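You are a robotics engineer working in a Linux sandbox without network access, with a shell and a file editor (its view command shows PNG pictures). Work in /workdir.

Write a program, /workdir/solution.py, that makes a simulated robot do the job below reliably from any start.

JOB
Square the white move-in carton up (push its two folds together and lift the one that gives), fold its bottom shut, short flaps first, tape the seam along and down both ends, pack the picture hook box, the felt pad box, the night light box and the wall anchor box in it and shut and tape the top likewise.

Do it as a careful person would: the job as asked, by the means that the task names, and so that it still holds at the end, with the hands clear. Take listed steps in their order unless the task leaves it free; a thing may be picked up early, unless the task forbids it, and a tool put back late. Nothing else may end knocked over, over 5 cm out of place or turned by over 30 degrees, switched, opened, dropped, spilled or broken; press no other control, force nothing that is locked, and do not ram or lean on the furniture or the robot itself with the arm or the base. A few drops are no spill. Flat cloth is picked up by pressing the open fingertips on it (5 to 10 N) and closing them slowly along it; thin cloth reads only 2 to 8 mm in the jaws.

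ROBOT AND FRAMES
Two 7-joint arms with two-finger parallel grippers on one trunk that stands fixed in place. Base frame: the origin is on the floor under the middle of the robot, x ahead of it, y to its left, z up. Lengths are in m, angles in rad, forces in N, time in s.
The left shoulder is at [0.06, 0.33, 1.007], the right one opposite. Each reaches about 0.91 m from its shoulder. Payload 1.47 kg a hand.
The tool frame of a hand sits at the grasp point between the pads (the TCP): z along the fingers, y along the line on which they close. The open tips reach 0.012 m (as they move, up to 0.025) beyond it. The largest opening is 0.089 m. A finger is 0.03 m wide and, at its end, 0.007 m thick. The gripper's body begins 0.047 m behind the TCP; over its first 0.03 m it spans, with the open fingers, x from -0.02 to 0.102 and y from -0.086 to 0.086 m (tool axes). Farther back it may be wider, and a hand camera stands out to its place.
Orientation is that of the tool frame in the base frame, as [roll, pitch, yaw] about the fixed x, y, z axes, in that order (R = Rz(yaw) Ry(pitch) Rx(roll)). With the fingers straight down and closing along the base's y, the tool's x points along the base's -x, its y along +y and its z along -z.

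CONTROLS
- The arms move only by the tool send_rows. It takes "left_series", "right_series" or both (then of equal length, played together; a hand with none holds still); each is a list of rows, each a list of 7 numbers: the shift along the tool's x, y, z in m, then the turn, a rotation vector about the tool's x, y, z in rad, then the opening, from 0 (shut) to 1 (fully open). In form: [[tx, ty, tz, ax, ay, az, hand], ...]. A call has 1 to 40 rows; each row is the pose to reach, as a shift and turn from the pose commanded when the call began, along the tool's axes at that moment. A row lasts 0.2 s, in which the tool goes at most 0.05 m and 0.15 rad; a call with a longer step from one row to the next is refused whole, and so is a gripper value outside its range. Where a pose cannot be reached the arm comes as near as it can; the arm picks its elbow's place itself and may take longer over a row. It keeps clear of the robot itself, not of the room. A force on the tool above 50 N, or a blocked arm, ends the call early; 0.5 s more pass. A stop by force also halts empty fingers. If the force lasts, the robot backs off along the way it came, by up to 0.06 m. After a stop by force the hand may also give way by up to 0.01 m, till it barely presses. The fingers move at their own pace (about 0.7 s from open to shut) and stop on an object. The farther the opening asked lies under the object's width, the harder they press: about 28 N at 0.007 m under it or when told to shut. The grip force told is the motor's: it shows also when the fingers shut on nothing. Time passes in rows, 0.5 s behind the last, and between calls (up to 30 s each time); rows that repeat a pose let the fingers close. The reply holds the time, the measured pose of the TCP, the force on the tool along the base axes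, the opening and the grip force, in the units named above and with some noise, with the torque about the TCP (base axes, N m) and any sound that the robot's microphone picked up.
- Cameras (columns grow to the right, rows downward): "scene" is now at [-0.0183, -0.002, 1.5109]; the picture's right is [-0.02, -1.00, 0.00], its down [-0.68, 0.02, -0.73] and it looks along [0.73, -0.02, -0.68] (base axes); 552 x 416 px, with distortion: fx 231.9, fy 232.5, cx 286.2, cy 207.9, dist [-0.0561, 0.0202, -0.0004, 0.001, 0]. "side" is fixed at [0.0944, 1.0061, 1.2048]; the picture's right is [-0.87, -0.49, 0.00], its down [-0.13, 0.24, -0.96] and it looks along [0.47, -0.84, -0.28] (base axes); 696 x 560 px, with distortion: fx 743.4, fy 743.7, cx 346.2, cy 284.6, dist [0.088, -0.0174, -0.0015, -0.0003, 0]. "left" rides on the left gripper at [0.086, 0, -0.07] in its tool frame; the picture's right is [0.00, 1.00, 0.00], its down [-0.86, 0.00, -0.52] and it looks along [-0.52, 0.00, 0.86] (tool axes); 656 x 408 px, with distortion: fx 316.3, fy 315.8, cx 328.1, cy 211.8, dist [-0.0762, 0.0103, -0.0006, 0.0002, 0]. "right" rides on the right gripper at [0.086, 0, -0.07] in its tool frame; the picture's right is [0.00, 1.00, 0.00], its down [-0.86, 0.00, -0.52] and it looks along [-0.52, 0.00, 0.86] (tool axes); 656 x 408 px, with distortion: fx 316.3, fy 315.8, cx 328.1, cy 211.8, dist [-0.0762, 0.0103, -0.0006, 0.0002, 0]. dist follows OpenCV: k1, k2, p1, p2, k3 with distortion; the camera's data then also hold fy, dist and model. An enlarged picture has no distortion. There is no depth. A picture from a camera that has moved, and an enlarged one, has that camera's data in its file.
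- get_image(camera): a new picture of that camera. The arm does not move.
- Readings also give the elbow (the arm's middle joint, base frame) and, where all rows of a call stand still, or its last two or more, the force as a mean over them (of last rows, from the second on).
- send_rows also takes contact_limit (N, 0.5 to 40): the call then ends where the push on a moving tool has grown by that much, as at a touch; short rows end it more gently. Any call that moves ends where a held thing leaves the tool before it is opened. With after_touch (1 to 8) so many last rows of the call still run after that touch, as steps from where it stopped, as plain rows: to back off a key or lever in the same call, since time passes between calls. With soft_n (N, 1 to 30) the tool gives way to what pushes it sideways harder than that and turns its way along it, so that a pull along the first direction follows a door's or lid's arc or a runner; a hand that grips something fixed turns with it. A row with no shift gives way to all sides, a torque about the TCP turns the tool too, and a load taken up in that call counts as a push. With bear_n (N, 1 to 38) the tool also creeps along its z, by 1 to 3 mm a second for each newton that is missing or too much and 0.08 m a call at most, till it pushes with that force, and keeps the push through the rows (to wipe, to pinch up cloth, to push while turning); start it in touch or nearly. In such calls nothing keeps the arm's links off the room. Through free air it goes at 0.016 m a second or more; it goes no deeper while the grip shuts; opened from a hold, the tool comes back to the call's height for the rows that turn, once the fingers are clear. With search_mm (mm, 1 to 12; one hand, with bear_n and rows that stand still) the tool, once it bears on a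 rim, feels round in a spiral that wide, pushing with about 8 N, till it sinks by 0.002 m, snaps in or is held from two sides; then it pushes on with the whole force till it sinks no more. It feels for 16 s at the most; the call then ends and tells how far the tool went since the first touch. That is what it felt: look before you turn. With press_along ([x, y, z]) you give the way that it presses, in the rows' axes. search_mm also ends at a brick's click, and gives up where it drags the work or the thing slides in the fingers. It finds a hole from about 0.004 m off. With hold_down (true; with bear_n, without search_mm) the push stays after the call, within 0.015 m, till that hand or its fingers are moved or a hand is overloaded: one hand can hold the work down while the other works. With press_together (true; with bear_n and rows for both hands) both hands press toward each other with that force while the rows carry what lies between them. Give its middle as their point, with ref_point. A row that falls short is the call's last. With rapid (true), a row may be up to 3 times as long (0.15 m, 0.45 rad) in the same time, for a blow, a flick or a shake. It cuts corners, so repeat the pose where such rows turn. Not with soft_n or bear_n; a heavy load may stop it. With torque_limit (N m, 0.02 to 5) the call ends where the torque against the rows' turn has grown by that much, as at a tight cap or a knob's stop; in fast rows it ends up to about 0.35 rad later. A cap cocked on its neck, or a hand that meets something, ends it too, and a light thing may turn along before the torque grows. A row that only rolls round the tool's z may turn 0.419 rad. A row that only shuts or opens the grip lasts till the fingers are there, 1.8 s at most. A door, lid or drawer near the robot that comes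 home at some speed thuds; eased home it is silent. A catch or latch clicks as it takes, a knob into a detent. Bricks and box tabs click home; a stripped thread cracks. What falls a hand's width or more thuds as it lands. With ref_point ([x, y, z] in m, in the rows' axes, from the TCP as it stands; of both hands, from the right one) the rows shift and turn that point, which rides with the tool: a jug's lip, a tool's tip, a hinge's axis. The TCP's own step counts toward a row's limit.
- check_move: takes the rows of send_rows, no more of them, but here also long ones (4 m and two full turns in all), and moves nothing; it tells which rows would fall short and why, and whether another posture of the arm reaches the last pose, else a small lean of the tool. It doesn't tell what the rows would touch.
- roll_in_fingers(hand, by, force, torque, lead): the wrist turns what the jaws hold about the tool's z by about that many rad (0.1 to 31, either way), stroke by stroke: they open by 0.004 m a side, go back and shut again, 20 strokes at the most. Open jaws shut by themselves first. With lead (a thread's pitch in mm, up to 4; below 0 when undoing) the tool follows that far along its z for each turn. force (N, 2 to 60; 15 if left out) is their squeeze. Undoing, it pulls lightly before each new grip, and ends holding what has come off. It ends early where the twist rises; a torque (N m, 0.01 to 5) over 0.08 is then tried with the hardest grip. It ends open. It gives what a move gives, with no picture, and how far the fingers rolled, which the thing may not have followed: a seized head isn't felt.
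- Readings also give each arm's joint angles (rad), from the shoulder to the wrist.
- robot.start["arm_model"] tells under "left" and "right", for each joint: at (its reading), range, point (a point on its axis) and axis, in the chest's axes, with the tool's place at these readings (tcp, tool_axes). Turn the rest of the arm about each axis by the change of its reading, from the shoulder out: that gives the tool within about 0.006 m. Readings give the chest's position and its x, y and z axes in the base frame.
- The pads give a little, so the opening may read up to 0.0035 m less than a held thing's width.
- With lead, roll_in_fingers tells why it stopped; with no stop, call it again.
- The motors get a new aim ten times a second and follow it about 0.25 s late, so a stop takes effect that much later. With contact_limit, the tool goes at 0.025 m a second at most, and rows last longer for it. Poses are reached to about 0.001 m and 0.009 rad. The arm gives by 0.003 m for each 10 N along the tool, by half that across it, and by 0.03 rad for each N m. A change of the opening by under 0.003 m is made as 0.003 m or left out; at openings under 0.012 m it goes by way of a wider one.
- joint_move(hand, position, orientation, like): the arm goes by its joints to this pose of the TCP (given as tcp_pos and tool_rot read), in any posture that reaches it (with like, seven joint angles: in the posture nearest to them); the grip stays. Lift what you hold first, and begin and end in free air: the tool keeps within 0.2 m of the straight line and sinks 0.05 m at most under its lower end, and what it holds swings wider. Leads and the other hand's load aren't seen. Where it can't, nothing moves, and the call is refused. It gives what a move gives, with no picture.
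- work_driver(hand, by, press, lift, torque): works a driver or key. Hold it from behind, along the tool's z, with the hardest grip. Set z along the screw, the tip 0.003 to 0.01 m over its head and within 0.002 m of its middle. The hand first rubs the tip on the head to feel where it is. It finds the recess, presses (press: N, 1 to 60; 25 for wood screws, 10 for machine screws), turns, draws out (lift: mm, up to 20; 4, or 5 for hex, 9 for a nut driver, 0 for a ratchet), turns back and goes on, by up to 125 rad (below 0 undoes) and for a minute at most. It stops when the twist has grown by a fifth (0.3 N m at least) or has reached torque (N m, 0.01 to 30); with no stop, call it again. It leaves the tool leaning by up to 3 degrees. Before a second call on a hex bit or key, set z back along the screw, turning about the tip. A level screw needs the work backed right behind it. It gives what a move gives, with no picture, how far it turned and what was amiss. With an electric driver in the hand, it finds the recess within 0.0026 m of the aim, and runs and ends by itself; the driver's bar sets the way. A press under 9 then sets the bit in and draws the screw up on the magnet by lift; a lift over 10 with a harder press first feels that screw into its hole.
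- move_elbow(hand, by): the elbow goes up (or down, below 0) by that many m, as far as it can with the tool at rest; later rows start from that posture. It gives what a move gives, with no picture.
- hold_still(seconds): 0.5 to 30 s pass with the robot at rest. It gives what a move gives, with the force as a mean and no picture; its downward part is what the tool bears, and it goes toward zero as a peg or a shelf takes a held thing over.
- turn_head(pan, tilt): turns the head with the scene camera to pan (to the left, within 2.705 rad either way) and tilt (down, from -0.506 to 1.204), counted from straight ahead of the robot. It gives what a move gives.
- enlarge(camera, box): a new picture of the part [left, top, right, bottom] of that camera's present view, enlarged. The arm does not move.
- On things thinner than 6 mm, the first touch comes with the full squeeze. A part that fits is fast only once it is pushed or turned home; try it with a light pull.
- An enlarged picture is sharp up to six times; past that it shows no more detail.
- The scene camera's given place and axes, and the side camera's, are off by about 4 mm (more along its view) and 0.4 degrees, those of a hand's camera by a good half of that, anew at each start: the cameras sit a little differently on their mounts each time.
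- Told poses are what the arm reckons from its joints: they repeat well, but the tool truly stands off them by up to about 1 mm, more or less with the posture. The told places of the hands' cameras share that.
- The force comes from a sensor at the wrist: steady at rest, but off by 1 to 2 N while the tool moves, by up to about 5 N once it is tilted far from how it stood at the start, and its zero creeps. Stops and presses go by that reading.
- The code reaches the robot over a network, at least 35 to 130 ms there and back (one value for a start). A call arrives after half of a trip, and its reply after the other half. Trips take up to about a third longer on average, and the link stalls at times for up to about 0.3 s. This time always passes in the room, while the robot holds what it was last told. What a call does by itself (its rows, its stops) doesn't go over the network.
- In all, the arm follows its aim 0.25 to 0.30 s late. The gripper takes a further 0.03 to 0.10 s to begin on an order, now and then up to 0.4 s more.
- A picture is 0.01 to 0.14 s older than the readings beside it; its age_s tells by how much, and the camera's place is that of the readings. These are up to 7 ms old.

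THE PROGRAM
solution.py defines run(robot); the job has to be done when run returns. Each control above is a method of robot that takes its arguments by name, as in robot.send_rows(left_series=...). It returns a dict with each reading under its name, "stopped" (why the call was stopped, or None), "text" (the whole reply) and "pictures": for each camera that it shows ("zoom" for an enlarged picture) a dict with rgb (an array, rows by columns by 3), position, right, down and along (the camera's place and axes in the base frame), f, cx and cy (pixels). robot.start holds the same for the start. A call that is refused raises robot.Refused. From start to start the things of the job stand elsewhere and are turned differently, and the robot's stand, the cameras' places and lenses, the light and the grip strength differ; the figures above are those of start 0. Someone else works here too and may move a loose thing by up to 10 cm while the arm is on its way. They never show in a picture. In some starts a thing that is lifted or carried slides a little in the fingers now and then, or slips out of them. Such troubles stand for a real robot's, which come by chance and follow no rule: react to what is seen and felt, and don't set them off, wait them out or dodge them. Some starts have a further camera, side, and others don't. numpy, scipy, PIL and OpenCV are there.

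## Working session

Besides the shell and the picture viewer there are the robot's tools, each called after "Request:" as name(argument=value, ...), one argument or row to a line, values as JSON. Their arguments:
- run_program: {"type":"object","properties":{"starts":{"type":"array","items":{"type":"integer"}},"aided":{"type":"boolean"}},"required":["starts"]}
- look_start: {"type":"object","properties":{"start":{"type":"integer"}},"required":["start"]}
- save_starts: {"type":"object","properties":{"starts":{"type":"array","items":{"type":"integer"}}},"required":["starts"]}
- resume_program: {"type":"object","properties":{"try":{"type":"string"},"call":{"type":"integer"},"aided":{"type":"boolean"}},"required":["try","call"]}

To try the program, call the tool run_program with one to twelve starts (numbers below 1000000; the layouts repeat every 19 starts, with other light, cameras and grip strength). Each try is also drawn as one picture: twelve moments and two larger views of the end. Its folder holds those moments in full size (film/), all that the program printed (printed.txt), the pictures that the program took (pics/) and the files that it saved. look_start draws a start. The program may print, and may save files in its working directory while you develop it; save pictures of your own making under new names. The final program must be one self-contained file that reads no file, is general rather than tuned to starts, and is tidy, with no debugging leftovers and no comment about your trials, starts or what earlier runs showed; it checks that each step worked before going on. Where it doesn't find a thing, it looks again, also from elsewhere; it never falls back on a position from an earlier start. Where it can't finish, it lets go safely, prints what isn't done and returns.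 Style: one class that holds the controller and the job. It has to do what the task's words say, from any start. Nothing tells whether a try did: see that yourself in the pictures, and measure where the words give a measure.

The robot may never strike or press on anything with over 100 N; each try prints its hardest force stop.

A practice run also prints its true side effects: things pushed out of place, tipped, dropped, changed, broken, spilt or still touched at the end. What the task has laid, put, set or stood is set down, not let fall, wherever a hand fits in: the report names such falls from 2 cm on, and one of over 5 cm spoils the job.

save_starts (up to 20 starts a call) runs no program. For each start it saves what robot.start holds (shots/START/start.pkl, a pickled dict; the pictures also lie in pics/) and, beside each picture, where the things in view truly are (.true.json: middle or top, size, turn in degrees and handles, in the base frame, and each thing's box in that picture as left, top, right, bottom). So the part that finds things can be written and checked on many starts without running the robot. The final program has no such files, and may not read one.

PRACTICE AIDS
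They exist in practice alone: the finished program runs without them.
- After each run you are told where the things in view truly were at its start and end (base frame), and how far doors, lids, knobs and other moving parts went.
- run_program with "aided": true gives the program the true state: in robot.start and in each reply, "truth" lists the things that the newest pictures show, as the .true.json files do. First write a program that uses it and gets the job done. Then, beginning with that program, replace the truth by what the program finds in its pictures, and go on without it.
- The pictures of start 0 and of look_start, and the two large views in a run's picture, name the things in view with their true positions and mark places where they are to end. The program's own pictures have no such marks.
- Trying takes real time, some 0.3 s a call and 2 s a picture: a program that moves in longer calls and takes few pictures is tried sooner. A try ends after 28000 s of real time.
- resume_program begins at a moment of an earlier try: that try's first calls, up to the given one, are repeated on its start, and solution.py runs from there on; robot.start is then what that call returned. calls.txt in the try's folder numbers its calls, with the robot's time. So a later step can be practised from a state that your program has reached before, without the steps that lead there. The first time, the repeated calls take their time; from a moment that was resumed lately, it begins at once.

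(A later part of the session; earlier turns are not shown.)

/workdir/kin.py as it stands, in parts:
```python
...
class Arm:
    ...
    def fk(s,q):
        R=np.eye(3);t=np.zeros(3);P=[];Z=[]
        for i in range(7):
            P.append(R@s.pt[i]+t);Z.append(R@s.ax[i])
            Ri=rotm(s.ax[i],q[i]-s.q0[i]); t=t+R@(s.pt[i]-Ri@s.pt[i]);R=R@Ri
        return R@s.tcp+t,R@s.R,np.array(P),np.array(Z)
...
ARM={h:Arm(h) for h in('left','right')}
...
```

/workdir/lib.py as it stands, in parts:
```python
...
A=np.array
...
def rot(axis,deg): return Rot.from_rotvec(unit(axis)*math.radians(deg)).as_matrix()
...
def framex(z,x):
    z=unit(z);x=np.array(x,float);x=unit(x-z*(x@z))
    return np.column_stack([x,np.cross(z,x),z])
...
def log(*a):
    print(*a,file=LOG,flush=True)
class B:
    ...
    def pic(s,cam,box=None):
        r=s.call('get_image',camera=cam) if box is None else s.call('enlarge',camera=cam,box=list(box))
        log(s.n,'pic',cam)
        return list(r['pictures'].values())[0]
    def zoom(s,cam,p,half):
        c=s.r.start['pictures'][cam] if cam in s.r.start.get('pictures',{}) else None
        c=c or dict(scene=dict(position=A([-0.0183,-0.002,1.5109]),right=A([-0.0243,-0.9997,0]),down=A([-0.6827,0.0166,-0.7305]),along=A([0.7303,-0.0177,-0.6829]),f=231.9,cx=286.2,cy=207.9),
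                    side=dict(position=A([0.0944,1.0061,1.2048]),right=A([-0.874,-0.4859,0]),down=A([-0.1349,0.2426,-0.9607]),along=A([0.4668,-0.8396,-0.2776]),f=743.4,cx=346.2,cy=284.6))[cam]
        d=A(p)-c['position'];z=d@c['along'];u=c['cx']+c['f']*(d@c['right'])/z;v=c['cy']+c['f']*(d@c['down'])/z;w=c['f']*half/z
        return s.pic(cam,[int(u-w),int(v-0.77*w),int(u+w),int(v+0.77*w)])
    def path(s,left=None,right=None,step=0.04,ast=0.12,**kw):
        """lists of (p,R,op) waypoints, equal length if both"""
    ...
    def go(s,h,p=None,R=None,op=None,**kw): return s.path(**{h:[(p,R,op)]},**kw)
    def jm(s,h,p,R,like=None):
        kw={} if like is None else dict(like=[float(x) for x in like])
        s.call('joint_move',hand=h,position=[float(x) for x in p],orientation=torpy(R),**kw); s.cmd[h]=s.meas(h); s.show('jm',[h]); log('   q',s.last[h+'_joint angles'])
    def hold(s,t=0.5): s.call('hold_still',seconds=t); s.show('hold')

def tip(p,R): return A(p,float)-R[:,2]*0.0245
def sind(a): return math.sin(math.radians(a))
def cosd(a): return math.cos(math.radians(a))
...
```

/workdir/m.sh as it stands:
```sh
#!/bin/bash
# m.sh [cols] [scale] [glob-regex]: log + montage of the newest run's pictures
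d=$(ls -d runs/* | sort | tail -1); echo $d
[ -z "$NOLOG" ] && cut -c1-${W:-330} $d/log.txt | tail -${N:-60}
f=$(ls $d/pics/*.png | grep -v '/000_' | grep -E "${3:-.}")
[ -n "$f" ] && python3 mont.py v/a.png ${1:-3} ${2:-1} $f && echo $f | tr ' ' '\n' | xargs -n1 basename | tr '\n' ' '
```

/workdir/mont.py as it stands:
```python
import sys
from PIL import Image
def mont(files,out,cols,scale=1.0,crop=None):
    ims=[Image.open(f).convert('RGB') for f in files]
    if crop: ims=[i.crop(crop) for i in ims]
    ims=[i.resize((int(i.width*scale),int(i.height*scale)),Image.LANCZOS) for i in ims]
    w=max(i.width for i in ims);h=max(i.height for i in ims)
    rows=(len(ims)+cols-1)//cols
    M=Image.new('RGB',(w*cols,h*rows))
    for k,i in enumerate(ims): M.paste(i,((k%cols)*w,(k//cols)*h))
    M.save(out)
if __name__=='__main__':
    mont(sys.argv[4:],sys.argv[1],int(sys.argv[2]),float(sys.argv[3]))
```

View /workdir/v/a.png

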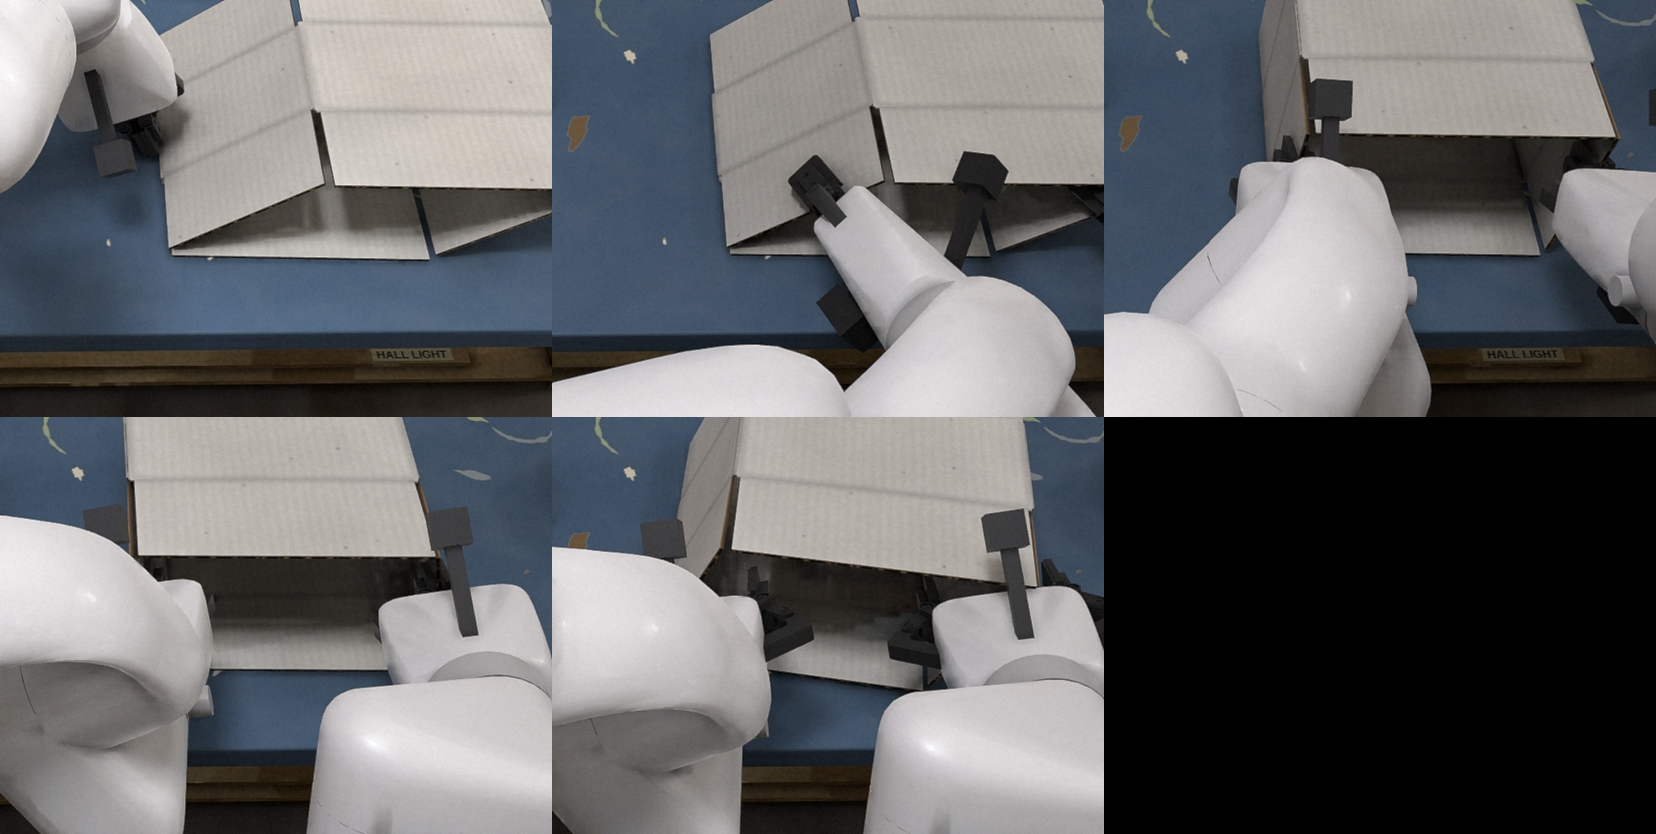

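```bash
cd /workdir
cat > plan.py <<'EOF'
from kin import *
from lib import *
def margin(a,q): return np.minimum(q-a.rng[:,0],a.rng[:,1]-q).min()
def iknull(a,p,R,q,it=30,gain=0.1):
    q=np.array(q,float); mid=a.rng.mean(1); span=(a.rng[:,1]-a.rng[:,0])/2
    for k in range(it):
        x,M,P,Z=a.fk(q); e=np.r_[p-x,0.3*Rot.from_matrix(R@M.T).as_rotvec()]
        J=np.vstack([np.cross(Z,x-P).T,0.3*Z.T]); Ji=J.T@np.linalg.inv(J@J.T+1e-5*np.eye(6))
        g=-((q-mid)/span)**5/span; g=g+0.6*np.cross(Z,P[3]-P)[:,2]*(np.arange(7)<3)
        dq=Ji@e+(gain if k<it-4 else 0)*(np.eye(7)-Ji@J)@g; dq*=min(1,0.3/max(1e-9,abs(dq).max()))
        q=np.clip(q+dq,a.rng[:,0]+0.01,a.rng[:,1]-0.01)
    x,M,P,Z=a.fk(q); return q,np.linalg.norm(np.r_[p-x,0.3*Rot.from_matrix(R@M.T).as_rotvec()])
def postures(h,p,R,n=16,seed=0):
    a=ARM[h]; rs=np.random.RandomState(seed); out=[]
    for k in range(n):
        q=A([rs.uniform(-1.5,1.5),rs.uniform(0,1),rs.uniform(-1,1),rs.uniform(1,2.3),rs.uniform(-2.5,2.5),rs.uniform(-1,1.8),rs.uniform(-2.5,2.5)])
        q,e=iknull(a,p,R,q,60,0.5)
        if e<1e-3 and not any(abs(q-o).max()<0.5 for o in out): out.append(q)
    return out
def dense(W,step=0.03,ast=0.12):
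    o=[W[0]]
    for (p0,R0),(p1,R1) in zip(W,W[1:]):
        rv=Rot.from_matrix(R0.T@R1).as_rotvec(); n=max(1,int(max(np.linalg.norm(A(p1)-p0)/step,np.linalg.norm(rv)/ast)))
        o+=[(A(p0)+(A(p1)-p0)*k/n,R0@Rot.from_rotvec(rv*k/n).as_matrix()) for k in range(1,n+1)]
    return o
def follow(h,W,n=16,verbose=True):
    a=ARM[h]; res=[]
    for q0 in postures(h,*W[0],n=n):
        q=q0; Q=[]; E=0
        for p,R in dense(W):
            q,e=iknull(a,p,R,q,8); Q.append(q); E=max(E,e)
        Q=A(Q); m=min(margin(a,q) for q in Q); ez=min(a.fk(q)[2][3][2] for q in Q[::3])
        res.append((E,m,q0,q,ez,abs(np.diff(Q,axis=0)).max() if len(Q)>1 else 0))
        if verbose: print(h,'err %.4f margin %.2f elbowz %.2f maxstep %.2f'%(E,m,ez,res[-1][5]),np.round(q0,2),'->',np.round(q,2))
    return res
EOF
cat > t.py <<'EOF'
from plan import *
for pitch in (45,60):
  Rg=framex([sind(pitch),0,-cosd(pitch)],[0,0,1]); g=A([0.565,-0.592,0.772])
  print('pitch',pitch,'grasp'); follow('right',[(g+[0,0,0.1],Rg),(g,Rg)])
  off=A([0.76-0.565,-0.625+0.592,-0.003])
  for tdeg in (90,135,180,-90):
    T=A([cosd(tdeg),sind(tdeg),0]); c=A([0.58,-0.18,0.0])
    def pose(s,z,lean):
        gx=-A([0,0,1])*cosd(lean)-T*sind(lean); gy=-T*cosd(lean)+A([0,0,1])*sind(lean); G=np.column_stack([gx,gy,np.cross(gx,gy)])
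        return c+T*s+[0,0,z]-G@off,G@Rg
    print(' travel',tdeg); follow('right',[pose(-0.125,0.79,0),pose(-0.125,0.93,0),pose(0.0,0.93,10),pose(0.125,0.93,50),pose(0.125,0.79,50)])
EOF
time python3 t.py
```

```text
pitch 45 grasp
right err 0.0000 margin 0.78 elbowz 1.18 maxstep 0.11 [-1.68  0.58  1.14  2.38  0.04 -0.13 -0.82] -> [-1.45  0.83  0.88  2.33 -0.01 -0.34 -0.93]
right err 0.0000 margin 0.89 elbowz 1.19 maxstep 0.16 [-0.46  0.5  -0.42  2.04 -1.52 -0.71  1.  ] -> [-0.51  0.73 -0.33  2.1  -1.14 -0.77  0.57]
right err 0.0000 margin 0.68 elbowz 1.24 maxstep 0.15 [-0.36  0.24 -0.15  2.2   1.63  0.38 -1.98] -> [-0.38  0.49 -0.15  2.12  2.01  0.45 -2.38]
right err 0.0000 margin 0.52 elbowz 1.24 maxstep 0.20 [-0.87  0.26  0.4   2.2   1.57  0.26 -1.99] -> [-0.83  0.52  0.34  2.08  2.01  0.27 -2.54]
right err 0.0000 margin 0.44 elbowz 1.12 maxstep 0.34 [ 1.51 -0.91 -1.71  2.03  1.74 -0.45 -2.61] -> [ 1.56 -1.13 -1.88  2.19  1.   -0.48 -2.06]
right err 0.0000 margin 0.84 elbowz 1.16 maxstep 0.13 [ 1.51 -0.56 -1.93  2.32  0.75 -0.11 -1.43] -> [ 1.61 -0.95 -2.05  2.29  0.6  -0.37 -1.56]
 travel 90
right err 0.0000 margin 0.52 elbowz 1.19 maxstep 0.19 [ 0.89 -0.28 -1.03  2.47 -1.12  0.09 -2.28] -> [ 1.2   0.75 -0.33  1.39 -0.93  1.27 -2.16]
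right err 0.0276 margin 0.01 elbowz 0.93 maxstep 0.19 [-0.64 -0.21  0.75  2.49  0.96  0.04  2.35] -> [-1.48 -1.92  1.1   1.37  1.08  1.36  3.04]
right err 0.2033 margin 0.01 elbowz 1.06 maxstep 0.61 [ 0.11  0.01 -0.15  2.03 -3.03 -0.32 -0.14] -> [ 1.02  1.54 -2.67  0.23 -1.66 -1.65  0.31]
right err 0.0717 margin 0.01 elbowz 1.02 maxstep 0.60 [-1.52  0.15  1.71  2.1   2.4  -0.35  0.74] -> [ 0.95  1.36  0.47  0.35  1.55 -1.65  0.71]
 travel 135
right err 0.0000 margin 0.09 elbowz 1.17 maxstep 0.18 [ 0.15  0.26 -0.26  1.88  1.06  0.74  1.55] -> [-0.46 -0.98  1.59  2.73  0.41 -0.12  2.96]
right err 0.0000 margin 0.45 elbowz 1.16 maxstep 0.15 [-0.36  0.26  0.31  1.9   0.91  0.64  1.63] -> [-0.48 -0.99  1.68  2.68  0.85 -0.1   2.6 ]
right err 0.0922 margin 0.01 elbowz 1.15 maxstep 0.68 [-0.08  0.72 -0.28  1.18 -2.12 -1.05 -1.49] -> [-0.64 -1.02  1.46  2.28 -2.59 -0.23 -0.46]
right err 0.0000 margin 0.57 elbowz 1.08 maxstep 0.35 [-2.23 -0.55  1.91  1.86  1.45  1.09  1.44] -> [-0.48 -1.22  1.7   2.57  1.47  0.1   2.12]
 travel 180
right err 0.1304 margin 0.01 elbowz 1.04 maxstep 0.40 [-0.09  0.83  0.12  0.96  0.71  1.41  1.42] -> [-0.19 -1.61  0.64  3.15  1.77  1.21  0.55]
right err 0.9785 margin 0.01 elbowz 0.83 maxstep 1.75 [-0.44  0.98  0.88  0.99  0.09  1.29  1.66] -> [ 0.48  2.05 -1.1  -0.04 -2.39  2.37 -2.56]
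right err 0.1511 margin 0.01 elbowz 1.06 maxstep 0.34 [ 0.16  0.87 -0.41  0.93  1.09  1.57  1.33] -> [ 0.08 -1.55  0.24  3.15  1.42  0.86  0.59]
right err 0.6687 margin 0.01 elbowz 0.90 maxstep 0.58 [ 2.62 -1.08 -2.03  0.99 -0.15  1.29  1.76] -> [ 3.04 -1.92 -1.72 -0.04  0.69  3.1   1.17]
 travel -90
pitch 60 grasp
right err 0.0000 margin 0.84 elbowz 1.15 maxstep 0.11 [-1.37  0.62  0.58  2.32 -0.95 -0.62  0.04] -> [-1.21  0.9   0.42  2.24 -0.81 -0.77 -0.22]
right err 0.0000 margin 0.60 elbowz 1.16 maxstep 0.10 [-0.63  0.56 -0.24  2.24 -1.05 -0.94  0.43] -> [-0.65  0.86 -0.17  2.16 -0.86 -1.06  0.21]
right err 0.0000 margin 0.39 elbowz 1.14 maxstep 0.08 [-1.76  0.84  1.26  2.05  2.65  0.01  2.66] -> [-1.62  1.    1.04  2.04  2.56  0.18  2.6 ]
right err 0.0000 margin 0.37 elbowz 1.23 maxstep 0.10 [-0.35  0.25 -0.25  2.27  2.1   0.64 -2.47] -> [-0.36  0.53 -0.27  2.22  2.3   0.82 -2.68]
right err 0.0000 margin 0.69 elbowz 1.05 maxstep 0.10 [ 1.31 -1.05 -1.78  2.44  0.35 -0.42 -1.46] -> [ 1.4  -1.33 -1.99  2.37  0.13 -0.53 -1.54]
 travel 90
right err 0.0094 margin 0.27 elbowz 1.12 maxstep 0.33 [ 1.03 -0.29 -1.03  2.34 -0.51  0.46 -2.79] -> [ 1.3   1.04 -0.71  0.97 -0.36  1.48 -2.49]
right err 0.0854 margin 0.01 elbowz 0.98 maxstep 0.51 [-0.67 -0.19  0.65  2.36  0.28  0.42  2.92] -> [-1.79 -1.8   0.83  0.9   1.23  1.8   3.04]
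right err 0.0853 margin 0.01 elbowz 0.98 maxstep 0.51 [-1.34 -0.51  1.25  2.3   0.9   0.62  2.49] -> [-1.79 -1.8   0.83  0.9   1.23  1.8   3.04]
right err 0.1409 margin 0.01 elbowz 1.03 maxstep 0.77 [ 0.89  0.4  -1.22  1.77 -2.45 -0.79 -0.6 ] -> [ 1.09  1.67 -2.74  0.7  -1.6  -1.65  0.01]
right err 0.1288 margin 0.01 elbowz 1.04 maxstep 0.48 [-0.99  0.47  1.35  1.79  2.34 -0.83  0.64] -> [ 0.87  1.3   0.61  0.43  1.58 -1.65  0.72]
 travel 135
right err 0.0248 margin 0.01 elbowz 1.16 maxstep 0.31 [ 0.39  0.33 -0.5   1.74  0.74  0.88  1.88] -> [-0.47 -1.04  1.52  2.55  0.29  0.34  3.04]
right err 0.0000 margin 0.01 elbowz 1.16 maxstep 0.15 [-0.31  0.3   0.3   1.77  0.42  0.76  2.06] -> [-0.47 -1.04  1.52  2.54  0.3   0.34  3.04]
right err 0.0000 margin 0.41 elbowz 1.06 maxstep 0.31 [ 2.23 -0.48 -2.12  1.78 -0.06  0.71  2.36] -> [ 2.64  1.41 -1.6   2.48  0.95  0.55  2.58]
right err 0.0000 margin 0.47 elbowz 1.06 maxstep 0.28 [-2.24 -0.64  1.89  1.7   1.17  1.17  1.69] -> [-0.5  -1.4   1.55  2.48  0.95  0.55  2.58]
 travel 180
right err 0.3930 margin 0.01 elbowz 0.88 maxstep 1.69 [0.03 0.84 0.03 0.85 0.51 1.44 1.55] -> [ 1.81 -2.01  1.63  3.15  0.95  1.24  2.32]
right err 0.4292 margin 0.01 elbowz 0.93 maxstep 1.75 [-2.7  -1.08  1.95  0.79  1.48  1.8   1.37] -> [ 1.7  -1.78  1.87  3.15  1.31  0.9   2.36]
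right err 0.9308 margin 0.01 elbowz 0.83 maxstep 0.54 [-0.31  0.96  0.82  0.87 -0.13  1.38  1.79] -> [ 0.8   2.05  0.27 -0.04 -0.58  3.1   1.03]
right err 1.3337 margin 0.01 elbowz 0.83 maxstep 1.52 [ 0.34  0.94 -0.74  0.81  1.09  1.64  1.41] -> [ 2.95  0.64  0.06 -0.04  1.67  1.58  3.04]
 travel -90
real	0m4.256s
user	0m4.248s
sys	0m0.075s
```

```bash
cd /workdir; cat >> lib.py <<'EOF'
Z=A([0,0,1.])
def gunR(T,lean):
    gx=-Z*cosd(lean)-T*sind(lean); gy=-T*cosd(lean)+Z*sind(lean); return np.column_stack([gx,gy,np.cross(gx,gy)])
EOF
cat > e.py <<'EOF'
def run(robot):
    b=B(robot)
    Rg=framex([sind(45),0,-cosd(45)],[0,0,1]); g=A([0.562,-0.592,0.773]); off=A([0.76,-0.625,0.77])-g
    b.jm('right',g+[-0.04,0,0.12],Rg,like=[-0.46,0.5,-0.42,2.04,-1.52,-0.71,1.])
    b.pic('right')
    b.go('right',g+[-0.04,0,0.04],op=0.55); b.hold()
    b.go('right',g,step=0.02)
    b.go('right',op=0)
    b.pic('right')
    b.go('right',g+[0,0,0.06],step=0.01); b.hold(); log(b.last['right_wrist_torque'],b.last['right_finger_force'],b.cur.get('red tape gun'))
    b.zoom('scene',[0.62,-0.55,0.83],0.25)
    b.go('right',g+[-0.03,0.1,0.33],step=0.03)
    T=A([0,1.,0])
    def pose(p,lean): G=gunR(T,lean); return A(p)-G@off,G@Rg
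    b.jm('right',*pose([0.59,-0.44,0.86],0),like=[0.89,-0.28,-1.03,2.47,-1.12,0.09,-2.28]); b.hold()
    log(b.last['right_wrist_torque'],b.cur.get('red tape gun'))
    b.zoom('scene',[0.59,-0.44,0.9],0.25); b.zoom('side',[0.59,-0.44,0.9],0.25); b.pic('right')
    log(b.cur.get('red tape gun'))
EOF
cat lib.py e.py > solution.py
```

```text
(no output)
```

Request:
run_program(
  starts=[1],
  aided=true,
)

```text
start 1: the program crashed; ended at 15 s after 12 calls; force stops 0; side effects: mk gun is still touched; picture: runs/008_start1/film.png
truly, at the start (base frame, m): picture hook box middle [0.652, 0.213, 0.766], turned -79.0 degrees; white move-in carton inside top [0.545, -0.23, 0.818], turned -90.0 degrees; felt pad box middle [0.674, 0.099, 0.763], turned -79.0 degrees; night light box middle [0.75, 0.233, 0.768], turned -79.0 degrees; wall anchor box middle [0.772, 0.119, 0.765], turned -79.0 degrees; white move-in carton left bottom flap middle [0.505, -0.195, 0.748], turned to 0.0 degrees (shut 90.0, open 0.0); white move-in carton front bottom flap middle [0.501, -0.23, 0.742], turned to 0.0 degrees (shut 90.0, open 0.0); white move-in carton left wall middle [0.59, -0.195, 0.748], turned to 2.0 degrees (shut 90.0, open 0.0); white move-in carton back bottom flap middle [0.501, -0.38, 0.751], turned to 0.0 degrees (shut 90.0, open 0.0); white move-in carton right bottom flap middle [0.505, -0.415, 0.744], turned to -0.0 degrees (shut 90.0, open 0.0); white move-in carton back wall middle [0.59, -0.38, 0.751], turned to 178.0 degrees (shut 90.0, open 0.0); white move-in carton left top flap middle [0.675, -0.195, 0.748], turned to 0.0 degrees (shut 90.0, open 0.0); white move-in carton front top flap middle [0.679, -0.23, 0.742], turned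 to 0.0 degrees (shut 90.0, open 0.0); white move-in carton right wall middle [0.59, -0.415, 0.744], turned to 2.0 degrees (shut 90.0, open 0.0); white move-in carton back top flap middle [0.679, -0.38, 0.751], turned to 0.0 degrees (shut 90.0, open 0.0); white move-in carton right top flap middle [0.675, -0.415, 0.744], turned to -0.0 degrees (shut 90.0, open 0.0)
truly, at the end (base frame, m): picture hook box middle [0.652, 0.213, 0.766], turned -79.0 degrees; white move-in carton inside top [0.545, -0.23, 0.818], turned -90.0 degrees; felt pad box middle [0.674, 0.099, 0.763], turned -79.0 degrees; night light box middle [0.75, 0.233, 0.768], turned -79.0 degrees; wall anchor box middle [0.772, 0.119, 0.765], turned -79.0 degrees; red tape gun middle [0.589, -0.476, 1.098], turned 0.0 degrees; white move-in carton right bottom flap middle [0.505, -0.415, 0.744], turned to -0.0 degrees (shut 90.0, open 0.0); white move-in carton back bottom flap middle [0.501, -0.38, 0.751], turned to 0.0 degrees (shut 90.0, open 0.0); white move-in carton right wall middle [0.59, -0.415, 0.744], turned to 2.0 degrees (shut 90.0, open 0.0); white move-in carton back wall middle [0.59, -0.38, 0.751], turned to 178.0 degrees (shut 90.0, open 0.0); white move-in carton right top flap middle [0.675, -0.415, 0.744], turned to -0.0 degrees (shut 90.0, open 0.0); white move-in carton back top flap middle [0.679, -0.38, 0.751], turned to 0.0 degrees (shut 90.0, open 0.0); white move-in carton front bottom flap middle [0.501, -0.23, 0.742], turned to 0.0 degrees (shut 90.0, open 0.0)
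truly, parts that move: white move-in carton left bottom flap turns from 90 (shut) to 0 (open) degrees: 0 at the start, 0 to 0 on the way, 0 at the end; white move-in carton front bottom flap turns from 90 (shut) to 0 (open) degrees: 0 at the start, 0 to 0 on the way, 0 at the end; white move-in carton left wall turns from 90 (shut) to 0 (open) degrees: 2 at the start, 2 to 2 on the way, 2 at the end; white move-in carton back bottom flap turns from 90 (shut) to 0 (open) degrees: 0 at the start, 0 to 0 on the way, 0 at the end; white move-in carton right bottom flap turns from 90 (shut) to 0 (open) degrees: -0 at the start, -0 to -0 on the way, -0 at the end; white move-in carton back wall turns from 90 (shut) to 0 (open) degrees: 178 at the start, 178 to 178 on the way, 178 at the end; white move-in carton left top flap turns from 90 (shut) to 0 (open) degrees: 0 at the start, 0 to 0 on the way, 0 at the end; white move-in carton front top flap turns from 90 (shut) to 0 (open) degrees: 0 at the start, 0 to 0 on the way, 0 at the end
Traceback (most recent call last):
  File "solution.py", line 120, in run
    b.jm('right',*pose([0.59,-0.44,0.86],0),like=[0.89,-0.28,-1.03,2.47,-1.12,0.09,-2.28]); b.hold()
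    ~~~~^^^^^^^^^^^^^^^^^^^^^^^^^^^^^^^^^^^^^^^^^^^^^^^^^^^^^^^^^^^^^^^^^^^^^^^^^^^^^^^^^^
  File "solution.py", line 96, in jm
    s.call('joint_move',hand=h,position=[float(x) for x in p],orientation=torpy(R),**kw); s.cmd[h]=s.meas(h); s.show('jm',[h]); log('   q',s.last[h+'_joint angles'])
    ~~~~~~^^^^^^^^^^^^^^^^^^^^^^^^^^^^^^^^^^^^^^^^^^^^^^^^^^^^^^^^^^^^^^^^^^^^^^^^^^^^^^
  File "solution.py", line 39, in call
    r=getattr(s.r,name)(**kw); s.n+=1; s.note(r)
Refused: it found no way there; nothing moved
```

```bash
cd /workdir; ./m.sh 3 1
```

```text
runs/008_start1
1 t=4.6 R[0.5215, -0.5921, 0.8929] F[-0.1, 0.0, 0.4] w0.0888 jm | lw=2 rw=2
   q [-0.407, 0.394, -0.546, 2.159, -1.574, -0.766, 0.974]
2 pic right
3 t=5.7 R[0.5225, -0.5924, 0.8127] F[-0.1, -0.3, 0.1] w0.0488  | lw=2 rw=2
4 t=6.8 L[0.4758, 0.6364, 1.0362] F[0.1, 0.0, 0.0] w0.0888 R[0.5225, -0.592, 0.8132] F[-0.1, -0.2, 0.3] w0.0488 hold | lw=2 rw=2
5 t=8.1 R[0.5622, -0.5928, 0.7727] F[0.2, -0.1, 0.5] w0.0488  | lw=2 rw=2
6 t=9.3 R[0.5624, -0.5925, 0.7732] F[-0.1, -0.8, 0.9] w0.0221  | lw=2 rw=2
7 pic right
8 t=11.3 R[0.5619, -0.5921, 0.8327] F[0.2, -0.1, -4.1] w0.0221  | lw=2 rw=2 gun[0.619, -0.575, 0.828]y0.0t0
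9 t=12.4 L[0.476, 0.6363, 1.0362] F[0.0, 0.1, -0.2] w0.0888 R[0.562, -0.592, 0.8325] F[0.0, -0.1, -4.0] w0.0221 hold | lw=2 rw=2 gun[0.619, -0.575, 0.828]y0.0t0
[-0.09, 0.37, 0.03] 27.5 {'name': 'red tape gun', 'centre': [0.619, -0.575, 0.828], 'size': [0.307, 0.125, 0.058], 'yaw': 0.0, 'tilt': 0, 'foot_top_z': [0.799, 0.858], 'handles': [[0.525, -0.593, 0.828]]}
10 pic scene
11 t=15.1 R[0.5325, -0.4924, 1.1023] F[0.2, 0.0, -4.0] w0.0221  | rw=2 gun[0.589, -0.476, 1.098]y0.0t0
002_right.png 008_right.png 012_zoom.png 
```

View /workdir/v/a.png

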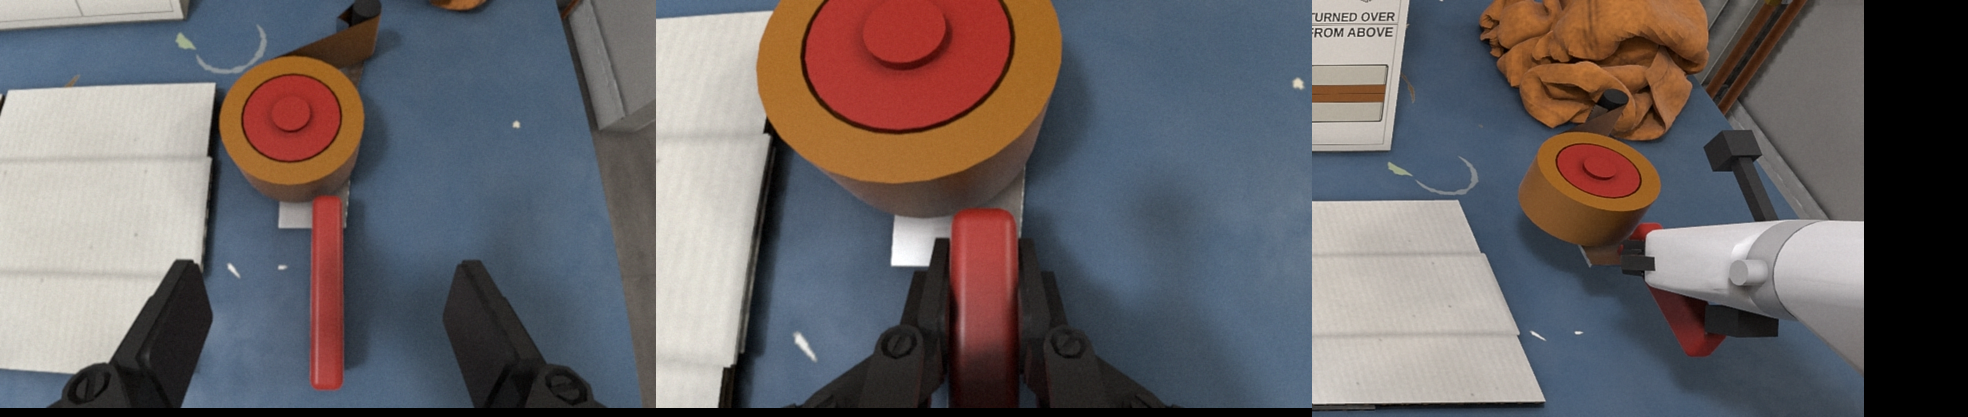

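```bash
cd /workdir
cat > e.py <<'EOF'
def run(robot):
    b=B(robot)
    Rg=framex([sind(45),0,-cosd(45)],[0,0,1]); g=A([0.562,-0.592,0.773]); off=A([0.76,-0.625,0.77])-g
    T=A([0,1.,0])
    def pose(p,lean): G=gunR(T,lean); return A(p)-G@off,G@Rg
    p1,R1=pose([0.59,-0.44,0.86],0); p0=b.cmd['right'][0]
    b.path(right=[(p0+(p1-p0)*k/6,Rg@rot(Z,-30*k)) for k in range(1,7)]); b.hold()
    log(b.last['right_joint angles'],b.last['right_wrist_torque'],b.cur.get('red tape gun'))
    b.go('right',*pose([0.59,-0.45,0.78],0))
    RL=framex([0.3,-0.4,-1],[1,0,0])
    b.jm('left',tip([0.59,-0.16,0.85],RL),RL); b.go('left',tip([0.59,-0.16,0.76],RL),op=0)
    b.go('left',tip([0.59,-0.16,0.74],RL),contact_limit=4,step=0.002)
    b.go('left',b.cmd['left'][0]-[0,0,0.004])
    b.go('right',*pose([0.59,-0.45,0.755],0),contact_limit=3,step=0.002)
    b.zoom('scene',[0.59,-0.44,0.8],0.2)
    b.go('right',b.cmd['right'][0]-[0,0,0.002]); b.hold()
    for k in range(4):
        b.go('right',b.cmd['right'][0]+[0,0.025,0],step=0.01); log(b.last['right_wrist_torque'])
    b.zoom('scene',[0.59,-0.40,0.8],0.2)
    for k in range(3):
        b.go('right',b.cmd['right'][0]+[0,0.01,0.01],step=0.01); log(b.last['right_wrist_torque'])
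    b.zoom('scene',[0.59,-0.38,0.8],0.2);b.pic('right')
EOF
cat lib.py e.py > solution.py; cat runs/008_start1/calls.txt | tail -3
```

```text
9 12.4 s hold_still
10 12.5 s enlarge
11 15.1 s send_rows
```

Request:
resume_program(
  try="008_start1",
  call=11,
  aided=true,
)

```text
start 1: the program ran to its end; ended at 46 s after 22 calls; force stops 0; side effects: mk carton left is still touched; mk gun is still touched; picture: runs/009_start1/film.png
truly, at the start (base frame, m): picture hook box middle [0.652, 0.213, 0.766], turned -79.0 degrees; white move-in carton inside top [0.545, -0.23, 0.818], turned -90.0 degrees; felt pad box middle [0.674, 0.099, 0.763], turned -79.0 degrees; night light box middle [0.75, 0.233, 0.768], turned -79.0 degrees; wall anchor box middle [0.772, 0.119, 0.765], turned -79.0 degrees; white move-in carton left bottom flap middle [0.505, -0.195, 0.748], turned to 0.0 degrees (shut 90.0, open 0.0); white move-in carton front bottom flap middle [0.501, -0.23, 0.742], turned to 0.0 degrees (shut 90.0, open 0.0); white move-in carton left wall middle [0.59, -0.195, 0.748], turned to 2.0 degrees (shut 90.0, open 0.0); white move-in carton back bottom flap middle [0.501, -0.38, 0.751], turned to 0.0 degrees (shut 90.0, open 0.0); white move-in carton right bottom flap middle [0.505, -0.415, 0.744], turned to -0.0 degrees (shut 90.0, open 0.0); white move-in carton back wall middle [0.59, -0.38, 0.751], turned to 178.0 degrees (shut 90.0, open 0.0); white move-in carton left top flap middle [0.675, -0.195, 0.748], turned to 0.0 degrees (shut 90.0, open 0.0); white move-in carton front top flap middle [0.679, -0.23, 0.742], turned to 0.0 degrees (shut 90.0, open 0.0); white move-in carton right wall middle [0.59, -0.415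, 0.744], turned to 2.0 degrees (shut 90.0, open 0.0); white move-in carton back top flap middle [0.679, -0.38, 0.751], turned to 0.0 degrees (shut 90.0, open 0.0); white move-in carton right top flap middle [0.675, -0.415, 0.744], turned to -0.0 degrees (shut 90.0, open 0.0)
truly, at the end (base frame, m): white move-in carton middle [0.59, -0.23, 0.742], turned -90.0 degrees; picture hook box middle [0.652, 0.213, 0.766], turned -79.0 degrees; white move-in carton inside top [0.546, -0.23, 0.818], turned -90.0 degrees; felt pad box middle [0.674, 0.099, 0.763], turned -79.0 degrees; night light box middle [0.75, 0.233, 0.768], turned -79.0 degrees; wall anchor box middle [0.772, 0.119, 0.765], turned -79.0 degrees; white move-in carton left wall middle [0.59, -0.195, 0.748], turned to 2.0 degrees (shut 90.0, open 0.0); red tape gun middle [0.592, -0.37, 0.934], turned -29.0 degrees; white move-in carton left bottom flap middle [0.505, -0.195, 0.748], turned to 0.0 degrees (shut 90.0, open 0.0); white move-in carton left top flap middle [0.675, -0.195, 0.748], turned to 0.0 degrees (shut 90.0, open 0.0); white move-in carton front bottom flap middle [0.501, -0.23, 0.742], turned to 0.0 degrees (shut 90.0, open 0.0); white move-in carton front top flap middle [0.679, -0.23, 0.742], turned to 0.0 degrees (shut 90.0, open 0.0); white move-in carton back wall middle [0.59, -0.38, 0.751], turned to 178.0 degrees (shut 90.0, open 0.0); white move-in carton back bottom flap middle [0.501, -0.38, 0.751], turned to 0.0 degrees (shut 90.0, open 0.0); white move-in carton back top flap middle [0.679, -0.38, 0.751], turned to 0.0 degrees (shut 90.0, open 0.0); white move-in carton right wall middle [0.59, -0.416, 0.744], turned to 2.0 degrees (shut 90.0, open 0.0)
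truly, parts that move: white move-in carton left bottom flap turns from 90 (shut) to 0 (open) degrees: 0 at the start, 0 to 0 on the way, 0 at the end; white move-in carton front bottom flap turns from 90 (shut) to 0 (open) degrees: 0 at the start, 0 to 0 on the way, 0 at the end; white move-in carton left wall turns from 90 (shut) to 0 (open) degrees: 2 at the start, 2 to 2 on the way, 2 at the end; white move-in carton back bottom flap turns from 90 (shut) to 0 (open) degrees: 0 at the start, 0 to 0 on the way, 0 at the end; white move-in carton right bottom flap turns from 90 (shut) to 0 (open) degrees: -0 at the start, -0 to -0 on the way, -0 at the end; white move-in carton back wall turns from 90 (shut) to 0 (open) degrees: 178 at the start, 178 to 178 on the way, 178 at the end; white move-in carton left top flap turns from 90 (shut) to 0 (open) degrees: 0 at the start, 0 to 0 on the way, 0 at the end; white move-in carton front top flap turns from 90 (shut) to 0 (open) degrees: 0 at the start, 0 to 0 on the way, 0 at the end
```

```bash
cd /workdir; ./m.sh 3 1
```

```text
runs/009_start1
1 t=20.6 R[0.577, -0.4765, 1.0671] F[0.1, -0.1, -3.2] w0.0221  | lw=2 rw=2 gun[0.579, -0.469, 1.008]y77.0t85
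2 t=22.4 R[0.5879, -0.4717, 1.0591] F[-0.3, 0.2, -3.7] w0.0221  | lw=2 rw=2 gun[0.592, -0.49, 1.002]y-40.0t90
3 t=23.4 L[0.476, 0.6363, 1.0362] F[-0.1, 0.4, -0.2] w0.0888 R[0.5877, -0.4726, 1.0586] F[0.1, 0.0, -3.9] w0.0221 hold | lw=2 rw=2 gun[0.592, -0.491, 1.002]y-51.0t90
[-0.192, 0.12, -0.311, 1.749, -2.498, -0.651, -0.88] [0.07, 0.07, 0.02] {'name': 'red tape gun', 'centre': [0.592, -0.491, 1.002], 'size': [0.307, 0.125, 0.058], 'yaw': -51.0, 'tilt': 90, 'foot_top_z': [0.848, 1.156], 'handles': [[0.592, -0.473, 1.096]]}
4 t=24.7 R[0.588, -0.4823, 0.9791] F[-0.1, 0.2, -3.9] w0.0221  | lw=2 rw=2 gun[0.593, -0.501, 0.922]y-40.0t90
5 t=27.8 L[0.584, -0.1506, 0.8718] F[-0.9, 0.3, -0.7] w0.0888 jm | lw=2 rw=2 gun[0.592, -0.5, 0.922]y-44.0t90
   q [0.166, 0.787, 0.707, 1.559, -0.67, 0.552, 1.166]
6 t=29.8 L[0.5835, -0.1519, 0.7828] F[-0.8, 0.5, -0.6] w0.0  | lw=2 rw=2 gun[0.592, -0.501, 0.922]y-41.0t90
7 t=31.8 L[0.5831, -0.1527, 0.7763] F[-0.9, 0.3, 1.0] w0.0  left OFF 0.0145 0.008 stopped in row 7 (left hand): the force on the tool changed by as much as was asked; the c | lw=2 rw=2 gun[0.592, -0.501, 0.922]y-38.0t90
8 t=32.6 L[0.5832, -0.1525, 0.7755] F[-2.0, 0.6, 4.6] w0.0  | lw=2 rw=2 gun[0.592, -0.501, 0.922]y-36.0t90
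9 t=35.4 R[0.5873, -0.4827, 0.9628] F[-0.1, 0.0, -2.8] w0.0221  right OFF 0.0098 0.001 stopped in row 11 (right hand): the force on the tool changed by as much as was asked; the | lw=2 rw=2 gun[0.592, -0.501, 0.906]y85.0t90
10 pic scene
11 t=36.3 R[0.5872, -0.4829, 0.9623] F[0.2, -0.4, 1.2] w0.0221  | C[0.59, -0.23, 0.742]y-90.0t0 lw=2 rw=2 gun[0.592, -0.501, 0.906]y41.0t90
12 t=37.4 L[0.5834, -0.1526, 0.7773] F[-0.9, 0.8, 2.3] w0.0 R[0.5871, -0.4828, 0.9622] F[0.3, -0.6, 1.4] w0.0221 hold | C[0.59, -0.23, 0.742]y-90.0t0 lw=2 rw=2 gun[0.591, -0.501, 0.905]y11.0t90
13 t=38.6 R[0.5869, -0.4569, 0.9626] F[0.3, -0.7, 1.6] w0.0221  | C[0.59, -0.23, 0.742]y-90.0t0 lw=2 rw=2 gun[0.591, -0.475, 0.906]y34.0t90
[0.19, 0.06, 0.05]
14 t=39.9 R[0.5872, -0.433, 0.9625] F[0.2, -1.1, 3.5] w0.0221  | C[0.59, -0.23, 0.742]y-90.0t0 lw=2 rw=2 gun[0.592, -0.451, 0.906]y29.0t90
[0.17, 0.1, 0.06]
15 t=41.1 R[0.5874, -0.408, 0.9628] F[0.1, -0.7, 3.6] w0.0221  | C[0.59, -0.23, 0.742]y-90.0t0 lw=2 rw=2 gun[0.592, -0.426, 0.906]y73.0t90
[0.24, 0.13, 0.04]
16 t=42.3 R[0.5878, -0.3829, 0.9625] F[-0.1, -0.7, 3.4] w0.0221  | C[0.59, -0.23, 0.742]y-90.0t0 lw=2 rw=2 gun[0.592, -0.401, 0.906]y74.0t90
[0.2, 0.18, 0.05]
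17 pic scene
18 t=43.6 R[0.5879, -0.3718, 0.971] F[0.1, -0.3, -3.9] w0.0221  | C[0.59, -0.23, 0.742]y-90.0t0 lw=2 rw=2 gun[0.592, -0.39, 0.914]y-29.0t90
[0.1, 0.06, 0.07]
19 t=44.6 R[0.5879, -0.362, 0.981] F[0.0, -0.1, -4.1] w0.0221  | C[0.59, -0.23, 0.742]y-90.0t0 lw=2 rw=2 gun[0.593, -0.38, 0.924]y-43.0t90
[0.08, 0.05, 0.03]
20 t=45.7 R[0.5878, -0.3524, 0.9911] F[0.1, -0.1, -4.0] w0.0221  | C[0.59, -0.23, 0.742]y-90.0t0 lw=2 rw=2 gun[0.592, -0.37, 0.935]y-34.0t90
[0.07, 0.05, 0.04]
21 pic scene
22 pic right
027_zoom.png 035_zoom.png 039_zoom.png 040_right.png 
```

View /workdir/v/a.png

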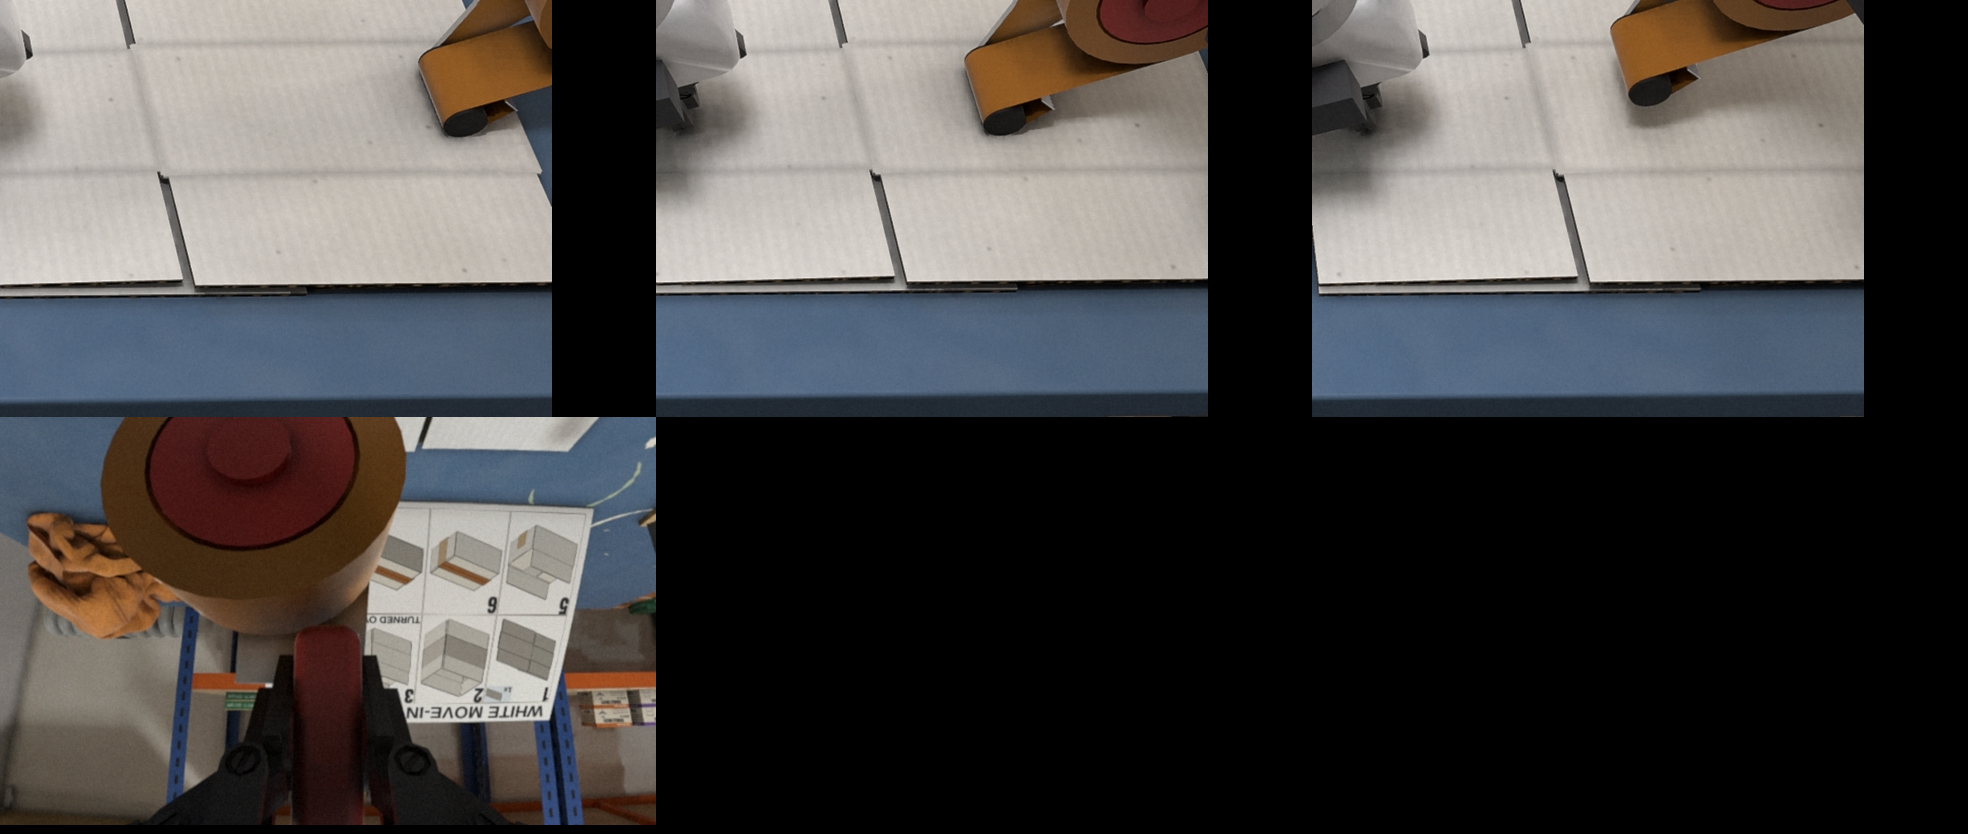

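```bash
cd /workdir; cat > e.py <<'EOF'
def run(robot):
    b=B(robot)
    Rg=framex([sind(45),0,-cosd(45)],[0,0,1]); g=A([0.562,-0.592,0.773]); off=A([0.76,-0.625,0.77])-g
    T=A([0,1.,0])
    def pose(p,lean): G=gunR(T,lean); return A(p)-G@off,G@Rg
    b.go('left',b.cmd['left'][0]+[0,0,0.02]); b.go('left',b.cmd['left'][0]+[-0.08,0.025,0]); b.go('left',b.cmd['left'][0]-[0,0,0.024],step=0.005)
    def stroke(x,y,z,lean,dz,L=0.04):
        b.go('right',*pose([x,y,0.785],lean))
        b.go('right',*pose([x,y,z+0.004],lean))
        b.go('right',*pose([x,y,0.75],lean),contact_limit=3,step=0.002)
        b.go('right',b.cmd['right'][0]-[0,0,dz]); b.hold(1)
        b.go('right',b.cmd['right'][0]+[0,L,0],step=0.01); log(b.last['right_wrist_torque'])
        b.go('right',b.cmd['right'][0]+[0,0.01,0.015],step=0.01)
        b.zoom('scene',[x,y+0.03,0.8],0.15)
    stroke(0.59,-0.45,0.765,0,0.005)
    stroke(0.59,-0.40,0.765,-33,0.003)
    stroke(0.59,-0.45,0.765,40,0.003)
    stroke(0.59,-0.265,0.764,0,0.003)
    stroke(0.68,-0.42,0.765,0,0.003)
EOF
cat lib.py e.py > solution.py; cat runs/009_start1/calls.txt | tail -1
```

```text
33 45.8 s get_image
```

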